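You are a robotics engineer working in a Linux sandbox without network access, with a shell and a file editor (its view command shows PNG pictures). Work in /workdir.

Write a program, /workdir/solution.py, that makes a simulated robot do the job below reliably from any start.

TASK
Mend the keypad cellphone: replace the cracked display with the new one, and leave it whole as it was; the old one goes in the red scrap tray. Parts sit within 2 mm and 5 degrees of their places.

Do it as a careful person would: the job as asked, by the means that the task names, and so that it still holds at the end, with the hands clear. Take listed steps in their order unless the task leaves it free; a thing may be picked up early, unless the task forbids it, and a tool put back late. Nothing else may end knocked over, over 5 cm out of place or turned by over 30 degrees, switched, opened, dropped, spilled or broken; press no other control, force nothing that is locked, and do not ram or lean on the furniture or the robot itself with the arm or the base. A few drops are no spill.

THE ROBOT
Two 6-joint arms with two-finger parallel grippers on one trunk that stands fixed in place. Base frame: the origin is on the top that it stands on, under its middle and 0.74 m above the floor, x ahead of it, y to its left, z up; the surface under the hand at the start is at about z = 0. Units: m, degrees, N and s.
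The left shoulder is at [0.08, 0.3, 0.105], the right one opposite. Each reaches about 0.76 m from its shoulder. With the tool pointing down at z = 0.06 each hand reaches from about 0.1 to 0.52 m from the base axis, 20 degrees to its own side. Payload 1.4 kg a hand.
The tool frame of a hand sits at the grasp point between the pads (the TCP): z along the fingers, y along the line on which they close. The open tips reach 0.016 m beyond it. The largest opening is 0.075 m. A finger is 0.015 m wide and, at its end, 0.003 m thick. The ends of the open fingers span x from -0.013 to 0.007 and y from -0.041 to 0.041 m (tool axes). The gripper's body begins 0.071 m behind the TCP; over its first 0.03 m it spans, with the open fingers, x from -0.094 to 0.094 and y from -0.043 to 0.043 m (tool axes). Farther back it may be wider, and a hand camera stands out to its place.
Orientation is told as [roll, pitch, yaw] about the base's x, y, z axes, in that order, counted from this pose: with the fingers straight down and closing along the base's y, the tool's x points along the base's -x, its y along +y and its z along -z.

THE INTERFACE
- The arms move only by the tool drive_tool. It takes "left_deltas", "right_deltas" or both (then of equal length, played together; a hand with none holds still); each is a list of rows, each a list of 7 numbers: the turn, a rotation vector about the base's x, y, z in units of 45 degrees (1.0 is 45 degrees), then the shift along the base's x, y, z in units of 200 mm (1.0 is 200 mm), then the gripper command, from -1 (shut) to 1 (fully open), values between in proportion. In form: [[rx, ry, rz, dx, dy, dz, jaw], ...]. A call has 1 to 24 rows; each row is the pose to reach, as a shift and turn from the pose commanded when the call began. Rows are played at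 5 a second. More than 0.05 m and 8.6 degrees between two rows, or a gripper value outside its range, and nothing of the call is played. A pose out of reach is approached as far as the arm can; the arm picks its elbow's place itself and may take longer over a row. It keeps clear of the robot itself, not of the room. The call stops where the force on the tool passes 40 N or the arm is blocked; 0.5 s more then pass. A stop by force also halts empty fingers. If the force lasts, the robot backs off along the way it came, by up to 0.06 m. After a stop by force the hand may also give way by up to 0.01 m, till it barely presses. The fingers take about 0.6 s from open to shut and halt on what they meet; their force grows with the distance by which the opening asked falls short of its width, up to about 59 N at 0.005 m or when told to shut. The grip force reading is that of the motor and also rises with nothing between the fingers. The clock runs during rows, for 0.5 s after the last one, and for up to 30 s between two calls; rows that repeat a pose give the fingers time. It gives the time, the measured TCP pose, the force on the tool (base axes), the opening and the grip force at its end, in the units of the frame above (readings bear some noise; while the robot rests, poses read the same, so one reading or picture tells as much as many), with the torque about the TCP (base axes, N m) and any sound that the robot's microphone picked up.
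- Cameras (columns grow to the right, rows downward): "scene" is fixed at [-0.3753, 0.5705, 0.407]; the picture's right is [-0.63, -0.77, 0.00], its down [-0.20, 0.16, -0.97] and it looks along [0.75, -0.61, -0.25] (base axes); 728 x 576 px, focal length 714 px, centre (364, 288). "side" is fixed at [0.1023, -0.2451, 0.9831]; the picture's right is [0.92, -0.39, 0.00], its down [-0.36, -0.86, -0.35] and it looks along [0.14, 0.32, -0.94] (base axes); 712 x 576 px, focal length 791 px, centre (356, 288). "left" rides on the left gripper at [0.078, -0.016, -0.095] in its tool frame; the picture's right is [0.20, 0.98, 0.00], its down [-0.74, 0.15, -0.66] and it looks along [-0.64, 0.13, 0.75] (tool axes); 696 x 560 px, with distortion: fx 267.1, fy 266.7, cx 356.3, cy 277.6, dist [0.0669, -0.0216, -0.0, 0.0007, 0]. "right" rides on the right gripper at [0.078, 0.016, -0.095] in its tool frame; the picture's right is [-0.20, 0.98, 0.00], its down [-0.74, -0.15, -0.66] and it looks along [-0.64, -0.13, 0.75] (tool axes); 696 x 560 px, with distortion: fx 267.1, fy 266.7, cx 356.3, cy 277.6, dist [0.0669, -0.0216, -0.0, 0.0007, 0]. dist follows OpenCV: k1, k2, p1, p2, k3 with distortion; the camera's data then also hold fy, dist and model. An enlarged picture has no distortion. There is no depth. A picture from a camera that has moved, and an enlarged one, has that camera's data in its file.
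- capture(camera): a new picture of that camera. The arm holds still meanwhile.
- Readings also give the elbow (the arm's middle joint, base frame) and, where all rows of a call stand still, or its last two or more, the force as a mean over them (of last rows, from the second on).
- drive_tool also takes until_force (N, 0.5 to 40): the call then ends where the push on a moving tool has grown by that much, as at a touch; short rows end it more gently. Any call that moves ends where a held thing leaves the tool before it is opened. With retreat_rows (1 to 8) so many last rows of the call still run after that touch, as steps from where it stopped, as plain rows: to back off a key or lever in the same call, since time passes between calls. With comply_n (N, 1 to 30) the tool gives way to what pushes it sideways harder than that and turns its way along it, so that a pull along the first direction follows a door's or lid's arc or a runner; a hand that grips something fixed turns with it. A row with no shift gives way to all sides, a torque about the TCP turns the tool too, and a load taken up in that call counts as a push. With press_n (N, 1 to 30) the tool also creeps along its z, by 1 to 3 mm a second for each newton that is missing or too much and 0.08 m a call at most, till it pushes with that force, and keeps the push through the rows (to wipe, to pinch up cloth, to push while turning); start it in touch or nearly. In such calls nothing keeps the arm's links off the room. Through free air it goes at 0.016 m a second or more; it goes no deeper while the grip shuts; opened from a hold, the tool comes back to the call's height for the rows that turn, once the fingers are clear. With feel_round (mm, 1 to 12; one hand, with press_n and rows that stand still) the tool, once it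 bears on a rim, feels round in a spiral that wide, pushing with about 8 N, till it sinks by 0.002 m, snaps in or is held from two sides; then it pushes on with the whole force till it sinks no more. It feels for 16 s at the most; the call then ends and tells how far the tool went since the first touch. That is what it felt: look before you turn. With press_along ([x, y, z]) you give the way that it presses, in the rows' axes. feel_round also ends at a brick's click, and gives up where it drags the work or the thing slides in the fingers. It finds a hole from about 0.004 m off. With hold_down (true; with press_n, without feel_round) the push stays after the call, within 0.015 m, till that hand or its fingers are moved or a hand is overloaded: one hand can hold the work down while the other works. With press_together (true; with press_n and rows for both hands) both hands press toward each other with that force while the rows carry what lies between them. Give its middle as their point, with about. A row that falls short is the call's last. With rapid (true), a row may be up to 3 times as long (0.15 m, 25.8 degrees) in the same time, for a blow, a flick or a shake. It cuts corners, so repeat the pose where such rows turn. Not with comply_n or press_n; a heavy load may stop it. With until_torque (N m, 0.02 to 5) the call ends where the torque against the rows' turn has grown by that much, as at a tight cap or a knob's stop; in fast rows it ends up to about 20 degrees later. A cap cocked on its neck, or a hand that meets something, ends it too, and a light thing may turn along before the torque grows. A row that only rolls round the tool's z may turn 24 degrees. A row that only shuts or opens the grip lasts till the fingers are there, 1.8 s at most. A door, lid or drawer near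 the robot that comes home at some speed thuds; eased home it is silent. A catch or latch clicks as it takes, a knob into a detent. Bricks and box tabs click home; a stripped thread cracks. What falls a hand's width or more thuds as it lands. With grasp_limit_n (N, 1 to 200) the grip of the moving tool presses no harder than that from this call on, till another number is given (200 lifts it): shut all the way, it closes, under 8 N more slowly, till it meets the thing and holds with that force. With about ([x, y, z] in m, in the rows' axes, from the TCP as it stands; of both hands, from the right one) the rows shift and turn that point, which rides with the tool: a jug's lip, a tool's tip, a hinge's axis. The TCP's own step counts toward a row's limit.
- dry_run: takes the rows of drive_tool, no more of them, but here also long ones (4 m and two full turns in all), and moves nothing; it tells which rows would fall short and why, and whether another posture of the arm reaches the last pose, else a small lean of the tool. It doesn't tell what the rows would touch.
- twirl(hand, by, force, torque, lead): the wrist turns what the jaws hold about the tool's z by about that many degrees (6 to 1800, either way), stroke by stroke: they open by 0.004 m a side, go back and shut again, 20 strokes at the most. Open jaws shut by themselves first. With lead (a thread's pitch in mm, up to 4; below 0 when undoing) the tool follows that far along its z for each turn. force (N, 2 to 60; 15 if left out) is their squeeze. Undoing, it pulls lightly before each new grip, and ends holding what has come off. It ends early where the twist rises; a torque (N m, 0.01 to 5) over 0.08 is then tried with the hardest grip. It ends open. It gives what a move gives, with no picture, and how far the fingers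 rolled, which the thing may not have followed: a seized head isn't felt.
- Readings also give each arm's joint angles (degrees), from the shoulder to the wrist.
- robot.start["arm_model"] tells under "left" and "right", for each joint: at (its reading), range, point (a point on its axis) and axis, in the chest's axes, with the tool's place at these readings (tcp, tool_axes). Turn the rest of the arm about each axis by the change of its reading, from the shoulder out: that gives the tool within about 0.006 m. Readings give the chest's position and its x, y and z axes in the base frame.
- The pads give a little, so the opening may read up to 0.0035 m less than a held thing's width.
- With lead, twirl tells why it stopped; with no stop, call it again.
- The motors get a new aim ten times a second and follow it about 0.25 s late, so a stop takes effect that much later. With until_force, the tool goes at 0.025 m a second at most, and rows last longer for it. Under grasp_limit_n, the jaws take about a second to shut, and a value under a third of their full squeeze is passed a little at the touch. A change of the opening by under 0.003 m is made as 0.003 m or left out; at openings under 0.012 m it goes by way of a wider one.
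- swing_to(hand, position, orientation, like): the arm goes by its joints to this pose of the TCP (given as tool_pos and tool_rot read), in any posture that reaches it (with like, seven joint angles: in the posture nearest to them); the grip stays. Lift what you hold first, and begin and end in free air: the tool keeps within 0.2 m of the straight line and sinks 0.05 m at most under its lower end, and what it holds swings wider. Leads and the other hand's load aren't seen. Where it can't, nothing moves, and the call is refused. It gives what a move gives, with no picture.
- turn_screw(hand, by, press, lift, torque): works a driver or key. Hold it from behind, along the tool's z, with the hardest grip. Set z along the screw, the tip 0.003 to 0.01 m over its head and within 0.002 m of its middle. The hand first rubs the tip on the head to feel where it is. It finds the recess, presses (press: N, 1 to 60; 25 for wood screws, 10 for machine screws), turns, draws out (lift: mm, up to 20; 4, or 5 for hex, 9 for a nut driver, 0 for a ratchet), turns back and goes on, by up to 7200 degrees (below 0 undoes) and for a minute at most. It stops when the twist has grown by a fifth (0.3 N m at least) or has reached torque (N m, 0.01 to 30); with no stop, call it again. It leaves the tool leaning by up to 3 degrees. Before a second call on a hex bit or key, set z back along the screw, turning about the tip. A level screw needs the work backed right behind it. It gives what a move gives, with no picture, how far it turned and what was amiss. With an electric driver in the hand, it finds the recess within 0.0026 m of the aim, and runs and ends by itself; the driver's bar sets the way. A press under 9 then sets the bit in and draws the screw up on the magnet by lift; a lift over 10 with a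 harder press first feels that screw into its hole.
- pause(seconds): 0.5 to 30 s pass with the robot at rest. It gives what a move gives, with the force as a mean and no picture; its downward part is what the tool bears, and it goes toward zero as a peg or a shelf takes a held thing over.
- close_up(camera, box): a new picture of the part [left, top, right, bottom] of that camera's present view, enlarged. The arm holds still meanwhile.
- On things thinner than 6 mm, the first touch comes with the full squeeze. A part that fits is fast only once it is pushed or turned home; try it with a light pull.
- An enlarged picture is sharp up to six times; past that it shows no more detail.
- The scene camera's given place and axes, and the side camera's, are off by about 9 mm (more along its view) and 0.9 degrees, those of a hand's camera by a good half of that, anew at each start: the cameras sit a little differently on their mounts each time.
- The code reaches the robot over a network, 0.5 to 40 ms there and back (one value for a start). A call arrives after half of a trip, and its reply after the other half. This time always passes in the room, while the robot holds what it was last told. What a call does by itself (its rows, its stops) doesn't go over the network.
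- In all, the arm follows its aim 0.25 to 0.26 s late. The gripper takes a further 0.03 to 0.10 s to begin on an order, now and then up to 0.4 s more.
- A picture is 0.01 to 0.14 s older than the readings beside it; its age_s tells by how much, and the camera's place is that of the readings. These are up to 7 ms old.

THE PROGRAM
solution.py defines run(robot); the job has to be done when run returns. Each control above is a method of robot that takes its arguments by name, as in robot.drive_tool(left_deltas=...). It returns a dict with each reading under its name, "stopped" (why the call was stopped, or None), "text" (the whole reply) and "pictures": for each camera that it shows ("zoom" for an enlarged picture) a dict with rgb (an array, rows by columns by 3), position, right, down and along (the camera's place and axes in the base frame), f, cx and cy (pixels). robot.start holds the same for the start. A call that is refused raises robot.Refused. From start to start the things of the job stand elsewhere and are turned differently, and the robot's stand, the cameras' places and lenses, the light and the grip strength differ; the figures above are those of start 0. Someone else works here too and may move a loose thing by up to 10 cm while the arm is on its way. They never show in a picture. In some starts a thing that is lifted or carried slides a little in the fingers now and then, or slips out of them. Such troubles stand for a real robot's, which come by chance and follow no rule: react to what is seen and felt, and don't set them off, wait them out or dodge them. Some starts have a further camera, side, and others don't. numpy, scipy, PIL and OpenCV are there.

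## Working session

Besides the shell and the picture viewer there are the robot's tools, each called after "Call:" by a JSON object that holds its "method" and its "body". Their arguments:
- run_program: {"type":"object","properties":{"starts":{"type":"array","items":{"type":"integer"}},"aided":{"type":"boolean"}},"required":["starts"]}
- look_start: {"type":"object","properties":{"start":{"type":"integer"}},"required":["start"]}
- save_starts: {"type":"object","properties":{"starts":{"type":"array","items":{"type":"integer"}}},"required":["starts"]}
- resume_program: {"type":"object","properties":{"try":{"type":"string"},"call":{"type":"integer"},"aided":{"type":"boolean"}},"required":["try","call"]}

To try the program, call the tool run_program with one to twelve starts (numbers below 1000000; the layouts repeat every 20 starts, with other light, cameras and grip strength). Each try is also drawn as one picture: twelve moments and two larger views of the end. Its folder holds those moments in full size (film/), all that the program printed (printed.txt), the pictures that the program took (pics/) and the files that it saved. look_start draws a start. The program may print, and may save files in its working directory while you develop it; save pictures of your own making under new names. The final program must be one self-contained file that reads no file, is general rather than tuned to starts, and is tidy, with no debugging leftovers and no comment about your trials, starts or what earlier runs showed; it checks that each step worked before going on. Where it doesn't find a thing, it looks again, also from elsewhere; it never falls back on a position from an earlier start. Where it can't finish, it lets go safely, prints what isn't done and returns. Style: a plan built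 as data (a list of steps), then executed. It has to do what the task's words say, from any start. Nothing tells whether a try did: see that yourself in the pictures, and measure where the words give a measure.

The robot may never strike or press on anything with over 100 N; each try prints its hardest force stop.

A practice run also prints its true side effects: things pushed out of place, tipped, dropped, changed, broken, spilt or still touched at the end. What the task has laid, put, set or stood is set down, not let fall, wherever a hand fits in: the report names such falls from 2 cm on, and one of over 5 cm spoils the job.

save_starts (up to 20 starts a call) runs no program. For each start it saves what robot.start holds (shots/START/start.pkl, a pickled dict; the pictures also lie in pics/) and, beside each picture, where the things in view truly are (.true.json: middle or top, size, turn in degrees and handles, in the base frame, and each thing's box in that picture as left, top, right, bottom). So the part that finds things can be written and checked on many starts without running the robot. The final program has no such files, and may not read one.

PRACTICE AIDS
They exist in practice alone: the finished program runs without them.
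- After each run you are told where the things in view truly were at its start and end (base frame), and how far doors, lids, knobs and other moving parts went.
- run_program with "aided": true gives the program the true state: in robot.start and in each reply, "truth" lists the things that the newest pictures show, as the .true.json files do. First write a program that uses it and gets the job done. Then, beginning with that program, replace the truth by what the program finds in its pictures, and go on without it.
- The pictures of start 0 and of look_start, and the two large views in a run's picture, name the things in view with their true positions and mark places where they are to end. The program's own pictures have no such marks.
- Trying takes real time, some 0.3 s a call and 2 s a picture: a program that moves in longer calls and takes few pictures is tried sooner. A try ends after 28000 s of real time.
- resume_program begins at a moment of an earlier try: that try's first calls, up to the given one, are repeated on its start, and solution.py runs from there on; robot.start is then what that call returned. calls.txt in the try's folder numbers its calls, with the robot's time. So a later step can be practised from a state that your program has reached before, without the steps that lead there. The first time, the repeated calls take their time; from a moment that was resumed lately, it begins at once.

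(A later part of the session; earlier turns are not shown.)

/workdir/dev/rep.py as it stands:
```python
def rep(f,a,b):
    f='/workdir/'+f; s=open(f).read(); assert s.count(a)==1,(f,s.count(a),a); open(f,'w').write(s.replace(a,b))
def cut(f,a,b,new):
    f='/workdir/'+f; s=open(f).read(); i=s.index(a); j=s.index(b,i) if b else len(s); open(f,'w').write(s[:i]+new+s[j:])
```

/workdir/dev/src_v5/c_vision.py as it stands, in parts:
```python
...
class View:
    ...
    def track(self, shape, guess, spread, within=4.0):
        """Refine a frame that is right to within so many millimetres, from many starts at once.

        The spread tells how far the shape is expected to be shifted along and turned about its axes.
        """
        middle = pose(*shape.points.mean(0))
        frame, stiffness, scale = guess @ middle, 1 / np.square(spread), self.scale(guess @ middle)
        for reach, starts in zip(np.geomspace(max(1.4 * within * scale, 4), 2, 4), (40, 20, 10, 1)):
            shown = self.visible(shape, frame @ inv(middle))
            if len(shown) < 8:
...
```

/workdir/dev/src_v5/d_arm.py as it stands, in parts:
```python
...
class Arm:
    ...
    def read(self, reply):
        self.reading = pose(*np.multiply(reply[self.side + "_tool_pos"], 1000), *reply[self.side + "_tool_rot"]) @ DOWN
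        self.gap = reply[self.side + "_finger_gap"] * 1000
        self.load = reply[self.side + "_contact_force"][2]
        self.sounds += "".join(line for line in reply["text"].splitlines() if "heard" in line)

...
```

```bash
cd /workdir && awk '/== put_in chassis/,/== put_in batt/' runs/031_start102/log.txt | awk '/guide_in/,0' | grep -v 'search q\|truth' | cut -c1-200; awk '/== put_in new/,/guide_in/' runs/031_start102/log.txt | grep -v 'truth' | cut -c1-200
```

```text
 309 -- guide_in chassis t=477.4
 310    l 5x[0.00 0.00 39.56 0.00 0.00 0.00]  T [317.30 392.40 67.34 -0.16 -7.67 -93.59] F [0.3, -0.9, -1.3] gap 45.9  
 311    l 23x[50.82 -362.74 -1.34 7.42 -1.89 -0.79]  SEAT [1.58 1.73 24.87 0.24 -0.74 -0.69] F [-3.9, 4.3, -1.7] gap 45.9  
 313    l 5x[-1.08 0.70 -2.96 0.86 -0.06 0.43]  SEAT [1.62 -0.60 23.99 -0.00 -0.06 -0.27] F [-3.0, 2.9, -1.2] gap 45.9  
 314    l 5x[0.72 1.60 -10.16 0.05 -0.11 0.24]  SEAT [-1.27 -1.56 13.97 -0.22 0.43 0.05] F [-0.1, 0.1, 1.1] gap 45.9  
 316    l 10x[1.07 -0.14 -8.23 -0.80 -0.49 0.09]  SEAT [-3.53 0.34 4.32 0.08 1.10 0.51] F [4.4, -3.8, 1.5] gap 45.9  
 317   track q317 phone 0.81/199 moved [-0.27 1.19 -1.35 0.96 0.21 0.28] at [369.42 27.78 -1.35 0.96 0.21 -93.74] 0.1s
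 317 MISS chassis [-3.34 -0.33 5.66 -0.86 0.88 0.24] hold [-2.29 0.11 -1.07 -0.04 -8.07 0.05]
 318    l 10x[-0.07 -2.94 -0.27 -0.89 -0.76 -0.17]  SEAT [1.65 0.42 8.01 -0.09 -0.45 0.24] F [1.2, -1.1, 1.1] gap 45.9  
 319   track q319 phone 0.78/206 moved [-0.10 -0.26 -2.05 -0.32 1.38 -0.20] at [368.36 27.77 -2.05 -0.32 1.38 -94.00] 0.1s
 319 MISS chassis [0.92 0.51 10.11 0.21 -1.83 0.45] hold [-2.29 0.08 -1.08 -0.01 -8.07 0.03]
 320    l 10x[-0.23 0.22 -4.62 1.78 0.08 -0.52]  SEAT [-1.08 -0.16 4.42 0.37 0.24 -0.16] F [1.5, -1.6, 4.6] gap 45.9  
 321   track q321 phone 0.77/198 moved [-0.37 -0.06 1.89 -0.80 -0.34 0.51] at [368.53 26.87 1.89 -0.80 -0.34 -93.52] 0.1s
 321 MISS chassis [-0.37 -0.42 2.48 1.37 -0.75 -0.72] hold [-2.05 0.10 -0.98 -0.22 -6.74 0.08]
 322    l 10x[0.57 -0.44 2.44 0.86 1.21 0.73]  SEAT [0.41 0.09 5.25 -0.12 -0.25 0.16] F [-3.9, 3.0, -0.3] gap 45.9  
 323   track q323 phone 0.79/232 moved [0.26 0.17 2.07 0.17 -1.19 -0.61] at [369.32 26.83 2.07 0.17 -1.19 -94.08] 0.1s
 323 MISS chassis [0.69 -0.02 3.22 -0.29 0.98 0.78] hold [-2.04 0.12 -1.02 -0.21 -6.78 0.08]
 324    l 10x[0.01 0.78 1.59 -1.04 -0.09 -0.64]  SEAT [-0.09 -0.23 2.75 -0.04 0.03 0.40] F [2.7, -3.3, 0.4] gap 45.9  
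 325   track q325 phone 0.74/227 moved [-0.07 0.53 -1.62 0.25 0.36 0.22] at [369.79 27.81 -1.62 0.25 0.36 -93.81] 0.0s
 325 MISS chassis [-0.21 -0.61 4.39 -0.31 -0.32 0.19] hold [-2.04 0.10 -1.05 -0.20 -6.79 0.07]
 326    l 10x[0.31 -0.19 0.50 0.20 -0.24 -0.18]  SEAT [0.03 -0.89 5.49 -0.28 -0.08 -0.28] F [1.5, -2.1, 2.0] gap 45.9  
 327   track q327 phone 0.79/230 moved [-0.19 -0.99 1.37 -0.26 -0.44 -0.16] at [368.59 27.79 1.37 -0.26 -0.44 -94.00] 0.1s
 327 MISS chassis [0.43 -0.05 4.14 -0.02 0.34 -0.13] hold [-2.02 0.12 -1.07 -0.19 -6.77 0.08]
 328    l 20x[0.00 0.00 -10.14 0.00 0.00 0.00] {'until_force': 5} SEAT [0.70 0.43 1.14 0.19 0.35 -0.21] F [-3.6, 2.7, -1.4] gap 45.9 stopped in row 12 (left hand): the force on the tool changed by as 
 329    l 20x[0.00 0.00 -10.14 0.00 0.00 0.00] {'until_force': 5} SEAT [1.25 0.16 1.24 0.19 0.25 -0.32] F [-4.0, 4.1, -1.6] gap 45.9 stopped in row 3 (left hand): the force on the tool changed by as m
 330   track q330 phone 0.73/231 moved [1.03 0.44 -1.84 0.92 0.45 0.04] at [369.19 27.06 -1.84 0.92 0.45 -93.92] 0.1s
 330 MISS chassis [0.01 0.17 3.06 -0.75 -0.19 -0.36] hold [-2.03 0.10 -1.04 -0.18 -6.78 0.07]
 331    l 10x[-0.25 -0.01 1.80 0.10 -0.74 0.20]  SEAT [-1.05 -0.01 5.44 -0.17 0.09 0.04] F [1.7, -2.1, 1.6] gap 45.9  
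 332   track q332 phone 0.81/229 moved [-1.35 -0.36 1.49 -0.84 -0.28 -0.05] at [368.17 28.13 1.49 -0.84 -0.27 -94.04] 0.1s
 332 MISS chassis [0.42 -0.06 3.95 0.73 0.36 0.10] hold [-2.03 0.13 -1.03 -0.23 -6.78 0.07]
 333    l 20x[0.00 0.00 -9.95 0.00 0.00 0.00] {'until_force': 5} SEAT [0.82 0.50 1.75 0.83 0.26 0.11] F [-5.2, 5.1, -1.5] gap 45.9 stopped in row 10 (left hand): the force on the tool changed by as mu
 334    l 20x[0.00 0.00 -9.95 0.00 0.00 0.00] {'until_force': 5} SEAT [1.08 0.17 1.35 1.02 0.15 0.12] F [-4.7, 4.5, -0.1] gap 45.9 stopped in row 5 (left hand): the force on the tool changed by as muc
 335   track q335 phone 0.73/231 moved [0.89 0.44 -2.02 0.90 0.49 0.17] at [369.24 27.38 -2.02 0.90 0.49 -93.82] 0.1s
 335 MISS chassis [-0.03 0.16 3.35 0.09 -0.33 -0.06] hold [-2.05 0.12 -1.00 -0.20 -6.78 0.08]
 336    l 10x[-0.07 -0.06 1.50 0.27 0.03 0.02]  SEAT [0.28 0.60 6.93 -0.20 0.17 -0.15] F [0.0, 0.2, 1.8] gap 45.9  
 337   track q337 phone 0.73/231 moved [-0.73 0.45 0.02 -0.21 0.03 0.08] at [369.00 27.74 0.02 -0.20 0.03 -93.80] 0.1s
 337 MISS chassis [0.98 0.01 6.92 -0.01 0.14 -0.24] hold [-2.04 0.14 -1.02 -0.19 -6.77 0.08]
 338    l 10x[0.02 0.80 -1.36 -0.07 -0.01 0.18]  SEAT [-1.86 -2.05 5.03 -0.21 0.03 -0.07] F [2.9, -3.2, 5.6] gap 45.9  
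 339   track q339 phone 0.80/201 moved [0.42 -0.66 0.38 0.11 -0.28 -0.08] at [368.49 27.32 0.38 0.11 -0.28 -93.88] 0.1s
 339 MISS chassis [-2.09 -1.33 4.74 -0.37 -0.34 0.04] hold [-1.88 0.12 -1.07 -0.14 -6.12 0.06]
 340    l 10x[0.84 -2.12 0.26 0.24 -0.33 -0.05]  SEAT [0.77 1.19 4.54 0.29 -0.36 0.31] F [1.1, -1.6, 1.1] gap 45.9  
 341   track q341 phone 0.73/233 moved [-0.35 0.55 -0.12 0.03 0.26 0.09] at [368.98 27.87 -0.12 0.03 0.26 -93.78] 0.1s
 341 MISS chassis [0.97 0.67 4.70 0.26 -0.63 0.23] hold [-1.86 0.11 -1.10 -0.15 -6.11 0.05]
 342    l 10x[-0.33 0.59 0.29 0.57 0.18 -0.18]  SEAT [1.34 0.74 5.07 0.08 0.09 -0.04] F [-1.4, -0.2, 1.4] gap 45.9  
 343   track q343 phone 0.68/231 moved [0.09 0.51 0.10 -0.77 -0.01 -0.04] at [369.44 27.54 0.10 -0.77 -0.01 -93.83] 0.0s
 343 MISS chassis [1.29 -0.14 4.92 0.87 0.07 -0.01] hold [-1.89 0.10 -1.04 -0.16 -6.09 0.07]
 344    l 10x[0.31 1.07 0.15 -0.01 0.84 0.06]  SEAT [-0.35 -0.93 3.42 -0.33 -0.03 0.05] F [4.3, -3.6, 3.4] gap 45.9  
 345   track q345 phone 0.67/198 moved [0.42 -0.32 0.94 -0.00 0.03 0.05] at [369.72 27.11 0.94 -0.00 0.03 -93.74] 0.1s
 345 MISS chassis [-0.77 -0.61 2.49 -0.32 -0.09 0.01] hold [-1.90 0.10 -1.04 -0.17 -6.06 0.06]
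 346    l 10x[0.27 -0.60 2.40 0.04 -0.26 -0.02]  SEAT [0.01 0.88 6.18 0.08 0.02 -0.04] F [-1.6, 0.8, 0.3] gap 45.9  
 347   track q347 phone 0.79/254 moved [-0.27 -0.08 -0.55 0.59 -0.03 -0.09] at [369.66 27.35 -0.55 0.59 -0.03 -93.83] 0.1s
 347 MISS chassis [0.26 1.25 6.80 -0.54 0.08 0.06] hold [-1.87 0.12 -1.12 -0.13 -6.09 0.05]
 348    l 10x[-1.19 0.22 -1.22 -0.07 -0.47 -0.06]  SEAT [-0.32 -0.94 3.39 -0.05 0.18 0.02] F [4.5, -3.1, 2.8] gap 45.9  
 349   track q349 phone 0.78/204 moved [0.13 -0.29 0.27 0.18 -0.12 0.01] at [368.86 27.31 0.27 0.18 -0.12 -93.85] 0.0s
 349 MISS chassis [-0.37 -0.54 3.07 -0.16 0.29 -0.00] hold [-1.89 0.11 -1.07 -0.20 -6.08 0.07]
 350    l 20x[0.00 0.00 -9.07 0.00 0.00 0.00] {'until_force': 5} SEAT [0.11 0.23 3.08 -0.05 0.20 -0.10] F [-4.1, 3.4, -1.8] gap 45.9 stopped in row 7 (left hand): the force on the tool changed by as m
 351   track q351 phone 0.78/228 moved [0.06 0.48 -0.45 0.01 0.13 -0.08] at [369.19 27.32 -0.45 0.01 0.13 -93.93] 0.0s
 351 MISS chassis [-0.02 -0.23 3.53 -0.03 0.05 -0.02] hold [-1.89 0.11 -1.07 -0.23 -6.07 0.07]
 352    l 10x[0.12 -0.01 1.29 -0.03 -0.01 0.01]  SEAT [-0.80 -0.98 5.33 -0.03 0.15 -0.01] F [2.4, -3.3, 1.2] gap 45.9  
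 353   track q353 phone 0.80/229 moved [-0.24 -0.30 0.21 -0.12 -0.07 0.10] at [368.89 27.48 0.21 -0.12 -0.07 -93.83] 0.1s
 353 MISS chassis [-0.52 -0.77 5.09 0.02 0.21 -0.11] hold [-1.88 0.12 -1.05 -0.17 -6.05 0.06]
 354    l 20x[0.00 0.00 -11.09 0.00 0.00 0.00] {'until_force': 5} SEAT [0.43 0.16 4.29 0.22 0.21 -0.09] F [-3.9, 4.3, -1.9] gap 45.9 stopped in row 5 (left hand): the force on the tool changed by as m
 355   track q355 phone 0.83/230 moved [0.16 -0.47 1.50 -0.74 -0.38 -0.24] at [368.51 27.41 1.50 -0.74 -0.38 -94.07] 0.1s
 355 MISS chassis [0.45 0.28 2.83 0.95 0.60 0.16] hold [-1.89 0.12 -1.09 -0.16 -6.07 0.06]
 356    l 15x[0.00 0.00 0.00 0.00 0.00 0.00] {'press_n': 25, 'press_along': [0, 0, -1]} SEAT [-1.53 -2.53 -4.16 0.75 0.50 0.13] F [2.8, -2.6, 24.8] gap 45.9  ['heard: snap']
 357    l 3x[0.00 0.00 0.00 0.00 0.00 0.00]  T [369.60 29.40 26.26 0.79 -5.98 -93.74] F [0.0, 0.0, 2.4] gap 58.8  
 358    l 7x[-1.13 0.99 18.00 0.00 0.00 0.00]  T [371.20 29.20 39.96 0.79 -6.08 -93.65] F [-0.7, 0.3, -0.9] gap 58.8  
 358 -- seated chassis t=552.3
 359   track q359 chassis 0.92/334 moved [-0.34 0.23 0.03 -0.12 0.34 0.20] at [369.36 27.98 24.13 -0.12 0.33 -93.82] 0.0s
 359 SEATED chassis True [-0.34 0.23 0.03 -0.12 0.34 0.20]
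 359 == put_in battery t=552.3
 199 == put_in new display t=311.7
 199 -- pick_up new display left t=311.7
 199 -- grasp left new display new display t=311.7
 200    r 5x[0.00 -0.00 41.83 0.00 0.00 -0.00]  T [444.65 -196.07 79.37 -0.06 0.41 -90.90] F [0.2, -0.5, -2.0] gap 47.1  
 201    r 24x[-79.32 -119.58 47.99 1.47 -0.65 129.77]  T [367.55 -315.97 129.37 -0.67 -0.83 37.10] F [3.3, -0.8, 0.4] gap 47.1  
 202    r 7x[-8.58 -7.31 4.11 -0.03 -0.09 11.12]  T [358.15 -322.67 133.27 -0.87 -0.63 49.10] F [1.7, 1.0, 1.1] gap 47.1  
 203    l 24x[-62.51 -420.17 -42.98 -7.94 3.91 -70.16]  T [267.20 -70.10 89.20 3.16 -11.85 -120.78] F [-2.8, 4.8, -2.3] gap 41.1  
 204    l 9x[-65.03 -53.15 -6.42 -0.47 1.15 -10.50]  T [202.40 -123.50 81.80 2.05 -12.90 -131.09] F [-1.3, 6.8, -1.9] gap 41.1  
 205   search q205 new display 1.00/138 moved [2.91 -5.27 -1.20 0.55 -0.51 -0.03] at [192.91 -125.63 11.57 0.52 -0.40 -131.10] 0.4s
 206    l 5x[-7.34 0.57 -1.80 0.43 0.44 -0.23]  T [195.30 -124.60 80.70 1.81 -12.75 -131.46] F [-0.7, 0.1, 1.9] gap 41.1  
 207    l 5x[-0.28 1.85 -36.10 1.09 0.71 0.03]  T [193.10 -120.50 46.00 -0.24 -12.21 -130.99] F [-0.4, 0.7, 1.5] gap 41.1  
 208   search q208 new display 1.00/138 moved [-0.30 0.60 0.93 -0.17 -0.17 0.24] at [193.56 -125.79 12.51 0.35 -0.57 -130.86] 0.3s
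 209    l 10x[2.54 -2.36 -10.37 -0.60 -0.13 0.11]  T [195.50 -123.50 34.80 0.26 -12.61 -130.83] F [-0.5, 0.1, 1.5] gap 41.1  
 210   track q210 new display 1.00/138 moved [-0.09 0.25 -0.33 0.10 0.03 0.02] at [193.81 -125.89 12.18 0.45 -0.54 -130.84] 0.0s
 211    l 10x[0.30 0.19 -5.41 -0.04 -0.11 -0.04]  T [195.80 -121.10 27.20 -0.04 -12.41 -130.71] F [0.5, -3.7, 1.0] gap 41.1  
 212   track q212 new display 1.00/138 moved [-0.04 -0.19 0.72 -0.06 -0.09 0.03] at [193.69 -125.73 12.90 0.39 -0.64 -130.81] 0.0s
 213    l 10x[0.05 -1.71 2.40 -0.38 -0.11 -0.05]  T [196.50 -125.10 31.70 0.88 -12.49 -131.02] F [-0.2, -0.4, 1.7] gap 41.1  
 214   track q214 new display 1.00/138 moved [-0.65 0.71 -0.87 0.05 0.11 0.08] at [194.65 -125.71 12.03 0.44 -0.53 -130.73] 0.0s
 215    l 10x[0.18 1.95 -2.33 0.17 0.27 0.09]  T [195.50 -121.70 25.90 -0.04 -12.62 -130.73] F [-0.6, 1.0, -0.2] gap 41.1  
 216   track q216 new display 1.00/138 moved [0.63 -0.46 0.94 0.01 -0.15 -0.07] at [193.88 -125.88 12.97 0.45 -0.67 -130.80] 0.0s
 217    l 10x[0.38 -1.22 3.84 -0.29 -0.24 -0.04]  T [195.80 -123.00 28.50 0.27 -12.71 -130.85] F [2.1, -6.7, -0.3] gap 41.1  
 218   track q218 new display 1.00/138 moved [-0.10 1.09 0.03 0.05 -0.04 -0.11] at [194.77 -126.52 13.01 0.50 -0.71 -130.91] 0.0s
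 219    l 10x[0.96 -0.52 1.15 -0.10 -0.09 -0.08]  T [197.50 -123.30 31.00 0.68 -12.28 -130.90] F [1.0, -4.0, -0.2] gap 41.1  
 220   track q220 new display 1.00/138 moved [-0.22 -0.27 -0.17 -0.10 0.14 -0.05] at [194.71 -126.18 12.84 0.40 -0.57 -130.95] 0.0s
 221    l 10x[-0.38 -0.08 -0.78 -0.03 0.33 -0.08]  T [196.90 -123.00 28.30 0.29 -12.78 -130.96] F [1.1, -6.1, 0.9] gap 41.1  
 222   track q222 new display 1.00/138 moved [0.43 -0.23 0.15 0.06 -0.09 0.03] at [194.26 -126.35 12.99 0.47 -0.66 -130.92] 0.0s
 223    l 10x[-0.26 -0.39 1.33 -0.01 -0.15 -0.03]  T [197.30 -124.50 34.90 0.81 -12.55 -131.24] F [0.1, -1.3, 1.3] gap 41.1  
 224   track q224 new display 1.00/138 moved [-0.17 -0.04 -0.96 -0.09 0.18 -0.13] at [194.33 -126.21 12.02 0.38 -0.48 -131.05] 0.0s
 225    l 10x[-0.55 0.76 -5.67 0.25 0.18 0.02]  T [196.60 -124.20 29.30 0.50 -12.88 -131.07] F [-2.1, 4.9, 0.9] gap 41.1  
 226   track q226 new display 1.00/138 moved [-0.11 0.49 -0.06 0.07 -0.06 0.12] at [194.77 -126.44 11.97 0.45 -0.54 -130.93] 0.0s
 227    l 3x[0.00 0.00 -0.00 0.00 0.00 0.00] {'grasp_limit_n': 20} T [196.30 -125.10 28.20 0.49 -12.99 -131.08] F [-2.6, 6.5, -0.4] gap 34.2  
 228    l 7x[-0.46 1.43 16.00 0.00 0.00 0.00]  T [195.00 -124.70 38.90 0.50 -12.98 -131.28] F [0.2, -0.3, -2.6] gap 34.2  
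 229   search q229 new display 1.00/121 moved [0.75 0.46 0.18 1.84 0.09 -0.15] at [193.33 -126.90 22.85 2.29 -0.44 -131.28] 0.2s
 229 HOLD new display [-2.64 0.45 -1.34 -1.79 -12.53 0.30] tilt [-0.47 -7.56 0.00] shift [0.00 0.00 -1.70]
 229 -- guide_in new display t=359.6
```

Call:
{"method": "run_program", "body": {"starts": [110,111,112,113,114,115,116,117,118,119,120,121], "aided": true}}

```text
start 110: the program ran to its end; ended at 574 s after 373 calls; force stops 0; side effects: none; picture: runs/032_start110/film.png
truly, at the start (base frame, m): new display middle [0.184, -0.141, 0.014], turned -119.0 degrees; grey chassis middle [0.305, 0.06, 0.031], turned -90.0 degrees; red back cover middle [0.305, 0.06, 0.035], turned -90.0 degrees; scrap top [0.365, -0.17, 0.004], turned -90.0 degrees; ribbed parts rest middle [0.3, 0.285, 0.006], turned -90.0 degrees; red scrap tray middle [0.365, -0.17, 0.013], turned -90.0 degrees; leaflet middle [0.558, 0.136, 0.133], turned -91.0 degrees; spare part rest middle [0.184, -0.141, 0.006], turned -119.0 degrees
truly, at the end (base frame, m): new display middle [0.305, 0.042, 0.025], turned -90.0 degrees; grey chassis middle [0.305, 0.06, 0.031], turned -90.0 degrees; red back cover middle [0.305, 0.06, 0.035], turned -90.0 degrees; cracked display middle [0.347, -0.141, 0.006], turned 46.0 degrees; scrap top [0.365, -0.17, 0.004], turned -90.0 degrees; ribbed parts rest middle [0.3, 0.285, 0.006], turned -90.0 degrees; red scrap tray middle [0.365, -0.17, 0.013], turned -90.0 degrees; spare part rest middle [0.184, -0.141, 0.006], turned -119.0 degrees; leaflet middle [0.558, 0.136, 0.133], turned -91.0 degrees
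172 discard cracked display !! the cracked display slipped from the fingers
193 discard cracked display !! the cracked display slipped from the fingers
The new display is in, the phone is whole again, and the cracked display lies in the scrap tray.
calls 373 t 574.2 cpu 58

start 111: the program ran to its end; ended at 600 s after 393 calls; force stops 0; side effects: none; picture: runs/032_start111/film.png
truly, at the start (base frame, m): new display middle [0.285, -0.15, 0.014], turned -76.0 degrees; grey chassis middle [0.355, 0.01, 0.031], turned -90.0 degrees; red back cover middle [0.355, 0.01, 0.035], turned -90.0 degrees; scrap top [0.415, -0.22, 0.004], turned -90.0 degrees; red scrap tray middle [0.415, -0.22, 0.013], turned -90.0 degrees; ribbed parts rest middle [0.35, 0.235, 0.006], turned -90.0 degrees; spare part rest middle [0.285, -0.15, 0.006], turned -76.0 degrees; leaflet middle [0.606, 0.131, 0.133], turned -98.0 degrees
truly, at the end (base frame, m): new display middle [0.355, -0.008, 0.025], turned -90.0 degrees; grey chassis middle [0.355, 0.01, 0.031], turned -90.0 degrees; red back cover middle [0.355, 0.01, 0.035], turned -90.0 degrees; cracked display middle [0.418, -0.221, 0.006], turned 90.0 degrees; scrap top [0.415, -0.22, 0.004], turned -90.0 degrees; ribbed parts rest middle [0.35, 0.235, 0.006], turned -90.0 degrees; red scrap tray middle [0.415, -0.22, 0.013], turned -90.0 degrees; spare part rest middle [0.285, -0.15, 0.006], turned -76.0 degrees; leaflet middle [0.606, 0.131, 0.133], turned -98.0 degrees
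203 put_in new display !! the new display was not between the fingers
The new display is in, the phone is whole again, and the cracked display lies in the scrap tray.
calls 393 t 600.1 cpu 60

start 112: the program ran to its end; ended at 562 s after 360 calls; force stops 0; side effects: none; picture: runs/032_start112/film.png
truly, at the start (base frame, m): new display middle [0.134, -0.021, 0.014], turned -54.0 degrees; grey chassis middle [0.255, 0.06, 0.031], turned -90.0 degrees; red back cover middle [0.255, 0.06, 0.035], turned -90.0 degrees; scrap top [0.315, -0.17, 0.004], turned -90.0 degrees; red scrap tray middle [0.315, -0.17, 0.013], turned -90.0 degrees; ribbed parts rest middle [0.25, 0.285, 0.006], turned -90.0 degrees; leaflet middle [0.488, 0.045, 0.133], turned -92.0 degrees; spare part rest middle [0.134, -0.021, 0.006], turned -54.0 degrees
truly, at the end (base frame, m): new display middle [0.255, 0.042, 0.025], turned -90.0 degrees; grey chassis middle [0.255, 0.06, 0.031], turned -90.0 degrees; red back cover middle [0.255, 0.06, 0.035], turned -90.0 degrees; cracked display middle [0.315, -0.169, 0.006], turned -90.0 degrees; scrap top [0.315, -0.17, 0.004], turned -90.0 degrees; ribbed parts rest middle [0.25, 0.285, 0.006], turned -90.0 degrees; red scrap tray middle [0.315, -0.17, 0.013], turned -90.0 degrees; leaflet middle [0.488, 0.045, 0.133], turned -92.0 degrees; spare part rest middle [0.134, -0.021, 0.006], turned -54.0 degrees
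The new display is in, the phone is whole again, and the cracked display lies in the scrap tray.
calls 360 t 562.5 cpu 56

start 113: the program ran to its end; ended at 583 s after 383 calls; force stops 0; side effects: none; picture: runs/032_start113/film.png
truly, at the start (base frame, m): new display middle [0.136, 0.044, 0.014], turned -101.0 degrees; grey chassis middle [0.255, 0.11, 0.031], turned -90.0 degrees; red back cover middle [0.255, 0.11, 0.035], turned -90.0 degrees; scrap top [0.315, -0.12, 0.004], turned -90.0 degrees; leaflet middle [0.545, 0.2, 0.133], turned -92.0 degrees; ribbed parts rest middle [0.25, 0.335, 0.006], turned -90.0 degrees; red scrap tray middle [0.315, -0.12, 0.013], turned -90.0 degrees; spare part rest middle [0.136, 0.044, 0.006], turned -101.0 degrees
truly, at the end (base frame, m): new display middle [0.255, 0.092, 0.025], turned -90.0 degrees; long green board middle [0.256, 0.11, 0.029], turned -90.0 degrees; grey chassis middle [0.255, 0.11, 0.031], turned -90.0 degrees; red back cover middle [0.255, 0.11, 0.035], turned -90.0 degrees; cracked display middle [0.315, -0.12, 0.006], turned -90.0 degrees; scrap top [0.315, -0.12, 0.004], turned -90.0 degrees; ribbed parts rest middle [0.25, 0.335, 0.006], turned -90.0 degrees; leaflet middle [0.545, 0.2, 0.133], turned -92.0 degrees; red scrap tray middle [0.315, -0.12, 0.013], turned -90.0 degrees; spare part rest middle [0.136, 0.044, 0.006], turned -101.0 degrees
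124 put_aside board  !! the board slipped from the fingers
The new display is in, the phone is whole again, and the cracked display lies in the scrap tray.
calls 383 t 582.6 cpu 58

start 114: the program ran to its end; ended at 554 s after 364 calls; force stops 0; side effects: none; picture: runs/032_start114/film.png
truly, at the start (base frame, m): new display middle [0.232, -0.067, 0.014], turned -75.0 degrees; grey chassis middle [0.355, 0.11, 0.031], turned -90.0 degrees; red back cover middle [0.355, 0.11, 0.035], turned -90.0 degrees; scrap top [0.415, -0.12, 0.004], turned -90.0 degrees; ribbed parts rest middle [0.35, 0.335, 0.006], turned -90.0 degrees; red scrap tray middle [0.415, -0.12, 0.013], turned -90.0 degrees; spare part rest middle [0.232, -0.067, 0.006], turned -75.0 degrees; leaflet middle [0.634, 0.042, 0.133], turned -88.0 degrees
truly, at the end (base frame, m): new display middle [0.355, 0.092, 0.025], turned -90.0 degrees; grey chassis middle [0.355, 0.11, 0.031], turned -90.0 degrees; red back cover middle [0.355, 0.11, 0.035], turned -90.0 degrees; cracked display middle [0.418, -0.119, 0.006], turned -90.0 degrees; scrap top [0.415, -0.12, 0.004], turned -90.0 degrees; ribbed parts rest middle [0.35, 0.335, 0.006], turned -90.0 degrees; red scrap tray middle [0.415, -0.12, 0.013], turned -90.0 degrees; spare part rest middle [0.232, -0.067, 0.006], turned -75.0 degrees; leaflet middle [0.634, 0.042, 0.133], turned -88.0 degrees
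The new display is in, the phone is whole again, and the cracked display lies in the scrap tray.
calls 364 t 554.0 cpu 53

start 115: the program ran to its end; ended at 511 s after 339 calls; force stops 0; side effects: none; picture: runs/032_start115/film.png
truly, at the start (base frame, m): new display middle [0.184, 0.037, 0.014], turned -120.0 degrees; grey chassis middle [0.305, 0.11, 0.031], turned -90.0 degrees; red back cover middle [0.305, 0.11, 0.035], turned -90.0 degrees; scrap top [0.365, -0.12, 0.004], turned -90.0 degrees; ribbed parts rest middle [0.3, 0.335, 0.006], turned -90.0 degrees; leaflet middle [0.565, 0.158, 0.133], turned -96.0 degrees; red scrap tray middle [0.365, -0.12, 0.013], turned -90.0 degrees; spare part rest middle [0.184, 0.037, 0.006], turned -120.0 degrees
truly, at the end (base frame, m): new display middle [0.305, 0.092, 0.025], turned -90.0 degrees; grey chassis middle [0.305, 0.11, 0.031], turned -90.0 degrees; red back cover middle [0.305, 0.11, 0.035], turned -90.0 degrees; cracked display middle [0.362, -0.121, 0.006], turned -90.0 degrees; scrap top [0.365, -0.12, 0.004], turned -90.0 degrees; ribbed parts rest middle [0.3, 0.335, 0.006], turned -90.0 degrees; red scrap tray middle [0.365, -0.12, 0.013], turned -90.0 degrees; leaflet middle [0.565, 0.158, 0.133], turned -96.0 degrees; spare part rest middle [0.184, 0.037, 0.006], turned -120.0 degrees
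180 discard cracked display !! the cracked display slipped from the fingers
The new display is in, the phone is whole again, and the cracked display lies in the scrap tray.
calls 339 t 510.8 cpu 54

start 116: the program ran to its end; ended at 567 s after 369 calls; force stops 0; side effects: none; picture: runs/032_start116/film.png
truly, at the start (base frame, m): new display middle [0.121, -0.026, 0.014], turned -69.0 degrees; grey chassis middle [0.305, 0.06, 0.031], turned -90.0 degrees; red back cover middle [0.305, 0.06, 0.035], turned -90.0 degrees; scrap top [0.365, -0.17, 0.004], turned -90.0 degrees; ribbed parts rest middle [0.3, 0.285, 0.006], turned -90.0 degrees; red scrap tray middle [0.365, -0.17, 0.013], turned -90.0 degrees; leaflet middle [0.606, 0.095, 0.133], turned -86.0 degrees; spare part rest middle [0.121, -0.026, 0.006], turned -69.0 degrees
truly, at the end (base frame, m): new display middle [0.305, 0.042, 0.025], turned -90.0 degrees; grey chassis middle [0.305, 0.06, 0.031], turned -90.0 degrees; red back cover middle [0.305, 0.06, 0.035], turned -90.0 degrees; cracked display middle [0.367, -0.17, 0.006], turned 90.0 degrees; scrap top [0.365, -0.17, 0.004], turned -90.0 degrees; ribbed parts rest middle [0.3, 0.285, 0.006], turned -90.0 degrees; red scrap tray middle [0.365, -0.17, 0.013], turned -90.0 degrees; leaflet middle [0.606, 0.095, 0.133], turned -86.0 degrees; spare part rest middle [0.121, -0.025, 0.006], turned -69.0 degrees
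207 put_in new display !! the new display slipped from the fingers
The new display is in, the phone is whole again, and the cracked display lies in the scrap tray.
calls 369 t 567.4 cpu 62

start 117: the program ran to its end; ended at 547 s after 354 calls; force stops 0; side effects: none; picture: runs/032_start117/film.png
truly, at the start (base frame, m): new display middle [0.189, -0.057, 0.014], turned -116.0 degrees; grey chassis middle [0.305, 0.06, 0.031], turned -90.0 degrees; red back cover middle [0.305, 0.06, 0.035], turned -90.0 degrees; scrap top [0.365, -0.17, 0.004], turned -90.0 degrees; ribbed parts rest middle [0.3, 0.285, 0.006], turned -90.0 degrees; red scrap tray middle [0.365, -0.17, 0.013], turned -90.0 degrees; leaflet middle [0.57, 0.009, 0.133], turned -92.0 degrees; spare part rest middle [0.189, -0.057, 0.006], turned -116.0 degrees
truly, at the end (base frame, m): new display middle [0.305, 0.042, 0.025], turned -90.0 degrees; grey chassis middle [0.305, 0.06, 0.031], turned -90.0 degrees; red back cover middle [0.305, 0.06, 0.035], turned -90.0 degrees; cracked display middle [0.365, -0.168, 0.006], turned 90.0 degrees; scrap top [0.365, -0.17, 0.004], turned -90.0 degrees; ribbed parts rest middle [0.3, 0.285, 0.006], turned -90.0 degrees; red scrap tray middle [0.365, -0.17, 0.013], turned -90.0 degrees; spare part rest middle [0.189, -0.057, 0.006], turned -116.0 degrees; leaflet middle [0.57, 0.009, 0.133], turned -92.0 degrees
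The new display is in, the phone is whole again, and the cracked display lies in the scrap tray.
calls 354 t 546.9 cpu 58

start 118: the program ran to its end; ended at 616 s after 406 calls; force stops 0; side effects: none; picture: runs/032_start118/film.png
truly, at the start (base frame, m): new display middle [0.215, -0.077, 0.014], turned -62.0 degrees; grey chassis middle [0.355, 0.01, 0.031], turned -90.0 degrees; red back cover middle [0.355, 0.01, 0.035], turned -90.0 degrees; scrap top [0.415, -0.22, 0.004], turned -90.0 degrees; red scrap tray middle [0.415, -0.22, 0.013], turned -90.0 degrees; ribbed parts rest middle [0.35, 0.235, 0.006], turned -90.0 degrees; spare part rest middle [0.215, -0.077, 0.006], turned -62.0 degrees; leaflet middle [0.63, -0.063, 0.133], turned -81.0 degrees
truly, at the end (base frame, m): new display middle [0.355, -0.008, 0.025], turned -90.0 degrees; grey chassis middle [0.355, 0.01, 0.031], turned -90.0 degrees; red back cover middle [0.355, 0.01, 0.035], turned -90.0 degrees; cracked display middle [0.415, -0.221, 0.006], turned 90.0 degrees; scrap top [0.414, -0.22, 0.004], turned -90.0 degrees; ribbed parts rest middle [0.35, 0.235, 0.006], turned -90.0 degrees; red scrap tray middle [0.414, -0.22, 0.013], turned -90.0 degrees; spare part rest middle [0.215, -0.077, 0.006], turned -62.0 degrees; leaflet middle [0.63, -0.063, 0.133], turned -81.0 degrees
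The new display is in, the phone is whole again, and the cracked display lies in the scrap tray.
calls 406 t 616.2 cpu 60

start 119: the program ran to its end; ended at 538 s after 357 calls; force stops 0; side effects: none; picture: runs/032_start119/film.png
truly, at the start (base frame, m): new display middle [0.236, 0.005, 0.014], turned -111.0 degrees; grey chassis middle [0.355, 0.11, 0.031], turned -90.0 degrees; red back cover middle [0.355, 0.11, 0.035], turned -90.0 degrees; scrap top [0.415, -0.12, 0.004], turned -90.0 degrees; ribbed parts rest middle [0.35, 0.335, 0.006], turned -90.0 degrees; red scrap tray middle [0.415, -0.12, 0.013], turned -90.0 degrees; leaflet middle [0.627, 0.161, 0.133], turned -89.0 degrees; spare part rest middle [0.236, 0.005, 0.006], turned -111.0 degrees
truly, at the end (base frame, m): new display middle [0.355, 0.092, 0.025], turned -90.0 degrees; grey chassis middle [0.355, 0.11, 0.031], turned -90.0 degrees; red back cover middle [0.355, 0.11, 0.035], turned -90.0 degrees; cracked display middle [0.416, -0.118, 0.006], turned -90.0 degrees; scrap top [0.415, -0.12, 0.004], turned -90.0 degrees; ribbed parts rest middle [0.35, 0.335, 0.006], turned -90.0 degrees; red scrap tray middle [0.415, -0.12, 0.013], turned -90.0 degrees; leaflet middle [0.627, 0.161, 0.133], turned -89.0 degrees; spare part rest middle [0.236, 0.005, 0.006], turned -111.0 degrees
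The new display is in, the phone is whole again, and the cracked display lies in the scrap tray.
calls 357 t 538.0 cpu 56

start 120: the program ran to its end; ended at 540 s after 352 calls; force stops 0; side effects: none; picture: runs/032_start120/film.png
truly, at the start (base frame, m): new display middle [0.192, 0.005, 0.014], turned -107.0 degrees; grey chassis middle [0.305, 0.11, 0.031], turned -90.0 degrees; red back cover middle [0.305, 0.11, 0.035], turned -90.0 degrees; scrap top [0.365, -0.12, 0.004], turned -90.0 degrees; ribbed parts rest middle [0.3, 0.335, 0.006], turned -90.0 degrees; leaflet middle [0.567, 0.212, 0.133], turned -77.0 degrees; red scrap tray middle [0.365, -0.12, 0.013], turned -90.0 degrees; spare part rest middle [0.192, 0.005, 0.006], turned -107.0 degrees
truly, at the end (base frame, m): new display middle [0.305, 0.092, 0.025], turned -90.0 degrees; grey chassis middle [0.305, 0.11, 0.031], turned -90.0 degrees; red back cover middle [0.305, 0.11, 0.035], turned -90.0 degrees; cracked display middle [0.367, -0.119, 0.006], turned 90.0 degrees; scrap top [0.365, -0.12, 0.004], turned -90.0 degrees; ribbed parts rest middle [0.3, 0.335, 0.006], turned -90.0 degrees; red scrap tray middle [0.365, -0.12, 0.013], turned -90.0 degrees; leaflet middle [0.567, 0.212, 0.133], turned -77.0 degrees; spare part rest middle [0.192, 0.005, 0.006], turned -107.0 degrees
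The new display is in, the phone is whole again, and the cracked display lies in the scrap tray.
calls 352 t 540.3 cpu 53

start 121: the program ran to its end; ended at 562 s after 350 calls; force stops 0; side effects: none; picture: runs/032_start121/film.png
truly, at the start (base frame, m): new display middle [0.132, 0.017, 0.014], turned -120.0 degrees; grey chassis middle [0.255, 0.21, 0.031], turned -90.0 degrees; red back cover middle [0.255, 0.21, 0.035], turned -90.0 degrees; scrap top [0.315, -0.02, 0.004], turned -90.0 degrees; leaflet middle [0.528, 0.156, 0.133], turned -80.0 degrees; ribbed parts rest middle [0.25, 0.435, 0.006], turned -90.0 degrees; red scrap tray middle [0.315, -0.02, 0.013], turned -90.0 degrees; spare part rest middle [0.132, 0.017, 0.006], turned -120.0 degrees
truly, at the end (base frame, m): new display middle [0.255, 0.192, 0.025], turned -90.0 degrees; grey chassis middle [0.255, 0.21, 0.031], turned -90.0 degrees; red back cover middle [0.255, 0.21, 0.035], turned -90.0 degrees; cracked display middle [0.318, -0.024, 0.006], turned -90.0 degrees; scrap top [0.315, -0.02, 0.004], turned -90.0 degrees; ribbed parts rest middle [0.25, 0.435, 0.006], turned -90.0 degrees; leaflet middle [0.528, 0.156, 0.133], turned -80.0 degrees; red scrap tray middle [0.315, -0.02, 0.013], turned -90.0 degrees; spare part rest middle [0.132, 0.017, 0.006], turned -120.0 degrees
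The new display is in, the phone is whole again, and the cracked display lies in the scrap tray.
calls 350 t 561.7 cpu 55
```

```bash
cd /workdir && python3 dev/digest.py 032
```

```text
110 tilt 1 grasp 2 2 3 2 5 3 3 6 2 3 4 3 | guide 3+1 1+1 1+1 4+1 3+1 | seat 0.2/1.1 0.9/0.7 1.4/0.7 0.2/1.1 0.7/0.9 | low | 172:cracked display slipped from the fingers 193:cracked display slipped from the fingers
111 tilt 2 grasp 2 3 2 2 3 3 3 6 2 3 4 2 | guide 7+2 2+1 2+1 3+1 3+1 | seat 0.3/1.3 0.7/0.8 0.5/0.5 0.3/0.8 0.4/0.8 | low | 203:new display was not between the fingers
112 tilt 1 grasp 2 3 3 2 3 2 4 2 3 2 3 | guide 2+0 3+1 3+1 3+1 6+1 | seat 1.1/0.8 1.7/0.5 0.4/0.5 1.0/1.3 0.8/0.8 | low ribb65 |
113 tilt 2 grasp 2 2 5 2 1 3 2 2 2 3 3 2 | guide 6+1 2+1 3+1 5+1 3+1 | seat 1.0/0.3 0.9/0.7 0.5/0.5 0.7/1.2 0.5/0.7 | low | 124:board slipped from the fingers
114 tilt 3 grasp 3 4 3 2 3 3 5 2 4 3 2 | guide 3+1 3+1 2+1 3+1 4+1 | seat 0.5/1.3 0.6/1.0 1.0/1.2 0.3/1.4 0.3/1.4 | low |
115 tilt 4 grasp 4 4 4 1 2 3 2 1 2 2 2 | guide 3+1 3+1 3+1 2+1 2+1 | seat 0.9/0.9 0.7/0.5 0.4/0.8 0.4/1.0 0.1/1.2 | low | 180:cracked display slipped from the fingers
116 tilt 5 grasp 2 4 2 1 2 2 3 4 1 2 3 3 | guide 0+0 4+1 2+1 1+1 2+1 2+1 | seat 0.3/0.8 1.2/0.6 0.7/0.7 1.5/0.3 0.2/0.6 | low | 207:new display slipped from the fingers
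117 tilt 2 grasp 2 3 3 1 2 3 5 2 2 3 3 | guide 4+0 3+1 1+1 4+1 3+1 | seat 0.2/0.2 0.4/0.5 0.2/0.8 1.2/0.2 0.7/0.5 | low |
118 tilt 2 grasp 4 4 7 2 5 2 4 2 3 3 3 | guide 10+2 2+1 3+1 2+1 8+1 | seat 0.7/0.8 0.3/1.0 1.1/1.2 0.4/1.4 1.7/1.1 | low |
119 tilt 6 grasp 3 2 3 1 2 5 3 1 3 3 2 | guide 3+0 3+1 2+1 3+1 5+1 | seat 0.2/1.1 0.3/1.4 0.9/1.6 0.4/0.6 0.2/1.6 | low |
120 tilt 2 grasp 4 3 3 2 2 2 3 2 3 4 4 | guide 1+1 2+1 3+1 2+1 3+1 | seat 0.9/0.6 0.3/0.6 0.8/0.9 0.9/1.3 0.8/1.4 | low |
121 tilt 1 grasp 4 2 3 2 2 2 2 3 3 2 | guide 2+1 1+1 7+2 4+1 3+1 | seat 1.3/0.3 1.1/0.2 0.9/-0.5 0.5/0.2 0.8/-0.2 | low |
```

```bash
cd /workdir && awk '$1>=186 && $1<=222' runs/032_start111/log.txt | cut -c1-180
```

```text
 186   search q186 cracked display 1.00/191 moved [-0.56 -0.04 -0.23 0.38 0.96 0.03] at [423.62 -221.68 4.37 -0.12 0.58 88.71] 0.4s
 186 truth new display [285.0, -150.0, 14.0] -76.0 0; grey chassis [256.0, 391.0, 6.0] -90.0 0; red back cover [426.0, 234.0, 10.0] -90.0 0; cracked display [418.0, -221.0, 6.0] 90
 186 == put_in new display t=286.3
 186 -- pick_up new display left t=286.3
 186 -- grasp left new display new display t=286.3
 187    r 5x[0.00 0.00 42.87 -0.00 -0.00 0.00]  T [422.94 -221.22 80.13 0.56 0.30 -92.01] F [0.5, -0.7, -2.8] gap 47.2  
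 188    r 24x[-84.17 -118.38 45.41 -2.62 -0.57 130.79]  T [338.94 -338.02 126.73 0.54 0.51 37.40] F [3.5, -0.1, 1.1] gap 47.2  
 189    r 7x[-8.93 -7.10 3.89 -0.05 0.15 11.21]  T [330.84 -345.22 130.03 0.94 0.66 49.40] F [2.6, 0.0, 0.6] gap 47.2  
 190    l 24x[11.03 -421.22 -45.35 -10.19 -5.48 -23.50]  T [340.80 -76.80 88.92 2.76 -12.38 -73.63] F [-5.9, 5.5, -2.6] gap 41.0  
 191    l 9x[-51.98 -66.65 -6.77 -1.94 0.89 -3.59]  T [287.60 -143.50 82.72 1.26 -14.13 -77.09] F [-1.6, 3.4, 0.3] gap 41.0  
 192   search q192 new display 1.00/167 moved [0.60 -1.27 -0.19 0.38 -0.30 -0.35] at [285.73 -146.80 13.22 0.44 -0.04 -76.74] 0.3s
 193    l 5x[-2.76 -0.08 -2.72 0.09 0.34 0.15]  T [283.50 -140.20 74.62 0.54 -12.76 -76.63] F [3.3, -5.6, 0.6] gap 41.0  
 194    l 5x[1.22 -3.40 -28.35 0.67 0.25 -0.25]  T [284.50 -144.80 47.82 0.44 -12.36 -76.71] F [3.3, -5.2, 0.7] gap 41.0  
 195   search q195 new display 1.00/167 moved [0.88 -0.67 0.55 -0.24 -0.36 -0.10] at [285.28 -147.81 13.77 0.21 -0.40 -76.84] 0.3s
 196    l 10x[-0.05 0.21 -10.92 -0.05 0.14 -0.15]  T [284.10 -143.40 35.42 0.13 -12.07 -76.50] F [0.3, -1.5, -1.6] gap 41.0  
 197   track q197 new display 1.00/134 moved [-0.53 2.24 0.45 -0.04 -0.05 0.41] at [287.34 -146.78 14.22 0.16 -0.45 -76.43] 0.0s
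 198    l 10x[2.21 0.01 1.46 -0.29 -0.07 0.03]  T [286.30 -143.00 37.02 0.23 -12.37 -76.31] F [3.9, -8.0, 1.5] gap 41.0  
 199   track q199 new display 1.00/167 moved [-0.02 0.41 -0.05 0.04 -0.08 -0.05] at [287.74 -146.66 14.18 0.20 -0.52 -76.48] 0.0s
 200    l 10x[0.36 -0.16 -5.64 -0.11 -0.00 -0.14]  T [286.90 -143.30 31.52 0.14 -12.47 -76.22] F [4.7, -7.4, 1.0] gap 41.0  
 201   track q201 new display 1.00/167 moved [0.02 -0.18 -0.03 -0.02 0.02 0.00] at [287.57 -146.72 14.15 0.18 -0.50 -76.48] 0.0s
 202    l 3x[0.00 0.00 -0.00 0.00 0.00 0.00] {'grasp_limit_n': 20} T [287.20 -146.00 35.12 0.24 -13.37 -76.36] F [0.8, -0.6, 0.1] gap 0.0  
 203    l 3x[0.00 0.00 0.00 0.00 0.00 0.00]  T [288.80 -146.80 36.02 0.25 -13.57 -76.37] F [-4.6, 6.9, -1.5] gap 40.7  
 203 !! Lost('the new display was not between the fingers')
 203 truth new display [286.0, -150.0, 14.0] -76.0 0; grey chassis [256.0, 391.0, 6.0] -90.0 0; red back cover [426.0, 234.0, 10.0] -90.0 0; spare part rest [285.0, -150.0, 6.0] -7
 203 == recover  t=319.1
 204    l 5x[-0.00 0.00 43.98 -1.77 -0.91 0.18]  T [286.60 -146.20 74.72 0.67 -15.26 -76.64] F [3.2, -5.7, 0.8] gap 40.7  
 204 -- find_again new display t=320.6
 204 -- find new display   t=320.6
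 205    l 5x[0.00 0.00 5.28 -0.00 -0.00 0.00]  T [287.50 -145.90 85.52 0.77 -15.66 -76.66] F [-1.9, 4.4, -1.8] gap 40.7  
 206    l 13x[-104.92 205.23 44.00 15.23 -4.31 -46.48]  T [180.40 58.30 126.22 1.52 1.65 -122.37] F [0.9, -3.5, 1.8] gap 40.7  
 207   search q207 new display 0.81/167 moved [114.38 194.75 13.14 -0.07 0.81 45.66] at [283.65 -142.57 13.14 -0.07 0.81 -76.71] 0.3s
 207   search q207 new display 0.81/167 moved [114.01 194.32 -0.47 -0.33 1.00 45.67] at [283.49 -142.03 13.53 -0.33 1.00 -76.70] 0.4s
 207   search q207 new display 0.81/167 moved [113.86 194.13 -14.30 -0.36 0.98 45.68] at [283.41 -141.80 13.70 -0.36 0.98 -76.69] 0.4s
 208   search q208 new display 0.96/167 moved [3.93 0.27 -2.77 0.23 -0.38 -0.03] at [284.81 -146.29 10.31 0.16 0.42 -76.74] 0.2s
 208 truth new display [286.0, -150.0, 14.0] -76.0 0; grey chassis [256.0, 391.0, 6.0] -90.0 0; red back cover [426.0, 234.0, 10.0] -90.0 0; cracked display [418.0, -221.0, 6.0] 90
 208 == put_in new display t=325.3
 208 -- pick_up new display left t=325.3
 208 -- grasp left new display new display t=325.3
 209    l 13x[103.62 -201.49 -46.22 -13.31 3.64 45.80]  T [287.30 -142.40 83.42 1.66 -13.79 -78.18] F [-2.1, 2.5, -0.6] gap 40.7  
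 210   search q210 new display 1.00/167 moved [-0.18 4.23 2.74 0.07 -0.49 0.05] at [288.88 -145.17 13.07 0.24 -0.06 -76.69] 0.3s
 211    l 5x[0.74 0.47 -3.42 -0.36 0.83 1.21]  T [287.20 -141.50 77.82 0.45 -13.25 -76.65] F [0.6, -0.4, -0.7] gap 40.7  
 212    l 5x[0.78 -0.43 -31.71 1.10 0.47 -0.18]  T [285.50 -139.70 44.62 0.03 -11.56 -76.48] F [0.9, -0.8, -1.2] gap 40.7  
 213   search q213 new display 1.00/167 moved [1.09 -0.60 0.96 -0.02 -0.31 -0.09] at [288.55 -146.37 14.02 0.22 -0.37 -76.78] 0.2s
 214    l 10x[2.01 -3.20 -7.43 -0.71 -0.30 -0.20]  T [288.80 -142.50 36.12 0.23 -12.16 -76.31] F [3.4, -8.0, 0.8] gap 40.7  
 215   track q215 new display 1.00/167 moved [0.01 0.10 0.10 -0.08 -0.14 0.03] at [288.65 -146.36 14.12 0.14 -0.51 -76.75] 0.0s
 216    l 10x[-0.77 -0.29 -4.78 -0.31 0.00 -0.41]  T [287.80 -142.90 33.02 0.14 -12.56 -76.42] F [2.6, -5.3, 1.3] gap 40.7  
 217   track q217 new display 1.00/167 moved [-0.00 -0.27 -0.32 0.06 0.07 -0.07] at [288.38 -146.42 13.80 0.20 -0.44 -76.82] 0.0s
 218    l 10x[-0.14 -0.09 -1.85 0.06 -0.02 -0.36]  T [287.60 -143.10 29.72 -0.06 -12.45 -76.72] F [3.7, -7.6, 0.4] gap 40.7  
 219   track q219 new display 1.00/167 moved [0.31 0.31 0.50 -0.05 -0.12 -0.08] at [288.75 -146.65 14.30 0.15 -0.57 -76.90] 0.0s
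 220    l 10x[0.17 -0.08 1.22 -0.04 -0.16 -0.10]  T [287.80 -144.50 35.12 0.24 -12.94 -76.84] F [0.6, -1.3, 1.1] gap 40.7  
 221   track q221 new display 1.00/167 moved [-0.48 -0.28 -1.54 0.00 0.18 0.02] at [288.37 -146.25 12.76 0.16 -0.39 -76.88] 0.0s
 222    l 10x[-0.14 1.39 -5.14 0.45 0.14 -0.06]  T [287.70 -142.30 26.62 0.14 -11.94 -76.90] F [4.3, -8.7, 0.5] gap 40.7  
```

```bash
cd /workdir && python3 - <<'E'
exec(open('dev/rep.py').read())
rep('src/c_vision.py','from many starts at once','from many guesses at once')
E
cat src/[a-y]_*.py > /tmp/final.py; awk 'length>120{print length": "FNR": "$0}' /tmp/final.py; python3 -m pyflakes /tmp/final.py 2>&1 | head -3; python3 - <<'E'
import ast,re,collections
s=open('/tmp/final.py').read(); t=ast.parse(s)
words=collections.Counter(re.findall(r'[A-Za-z_]\w*',s))
for n in ast.walk(t):
    names=[]
    if isinstance(n,(ast.FunctionDef,ast.ClassDef)): names=[n.name]+([a.arg for a in n.args.args] if isinstance(n,ast.FunctionDef) else [])
    if isinstance(n,ast.Name) and isinstance(n.ctx,ast.Store): names=[n.id]
    if isinstance(n,ast.Attribute) and isinstance(n.ctx,ast.Store): names=[n.attr]
    if isinstance(n,ast.alias): names=[n.asname or n.name]
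    for k in names:
        if words[k]<2: print('once',k)
for f in ast.walk(t):
    if isinstance(f,ast.FunctionDef):
        st={n.id for n in ast.walk(f) if isinstance(n,ast.Name) and isinstance(n.ctx,ast.Store)}|{a.arg for a in f.args.args}
        ld={n.id for n in ast.walk(f) if isinstance(n,ast.Name) and isinstance(n.ctx,ast.Load)}
        if st-ld-{'_'}: print(f.name,st-ld-{'_'})
E
grep -n -i "start\b\|trial\|debug\|earlier" /tmp/final.py | grep "#\|\"\"\""
```

```text
122: 330:             maps = cv2.initUndistortRectifyMap(lens, np.array(picture["dist"]), None, ideal, rgb.shape[1::-1], cv2.CV_32F)
124: 465:         return max(best, *(self.track(shape, best.frame @ change, spread) for change in changes), key=lambda fit: fit.merit)
121: 709:             fits = (view.track(gripper(round(self.gap, 1)), self.tool @ pose(*shift), (6, 6, 6, 0.4, 0.4, 0.4), within=9)
124: 850:             fit = view.search(thing.shape, thing.frame, span, ROUGH, turn or (15 if thing in self.fixtures else thing.turn))
122: 864:             fit = arm.look(apply(fit.frame, cuboid(thing.size, 20))).search(thing.shape, fit.frame, 15, ROUGH, thing.turn)
121: 931:         """How far the open fingers would stay from the things that a part lies beside; more than a little is all one."""
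python3.13: No module named pyflakes
once __add__
view {'self'}
```

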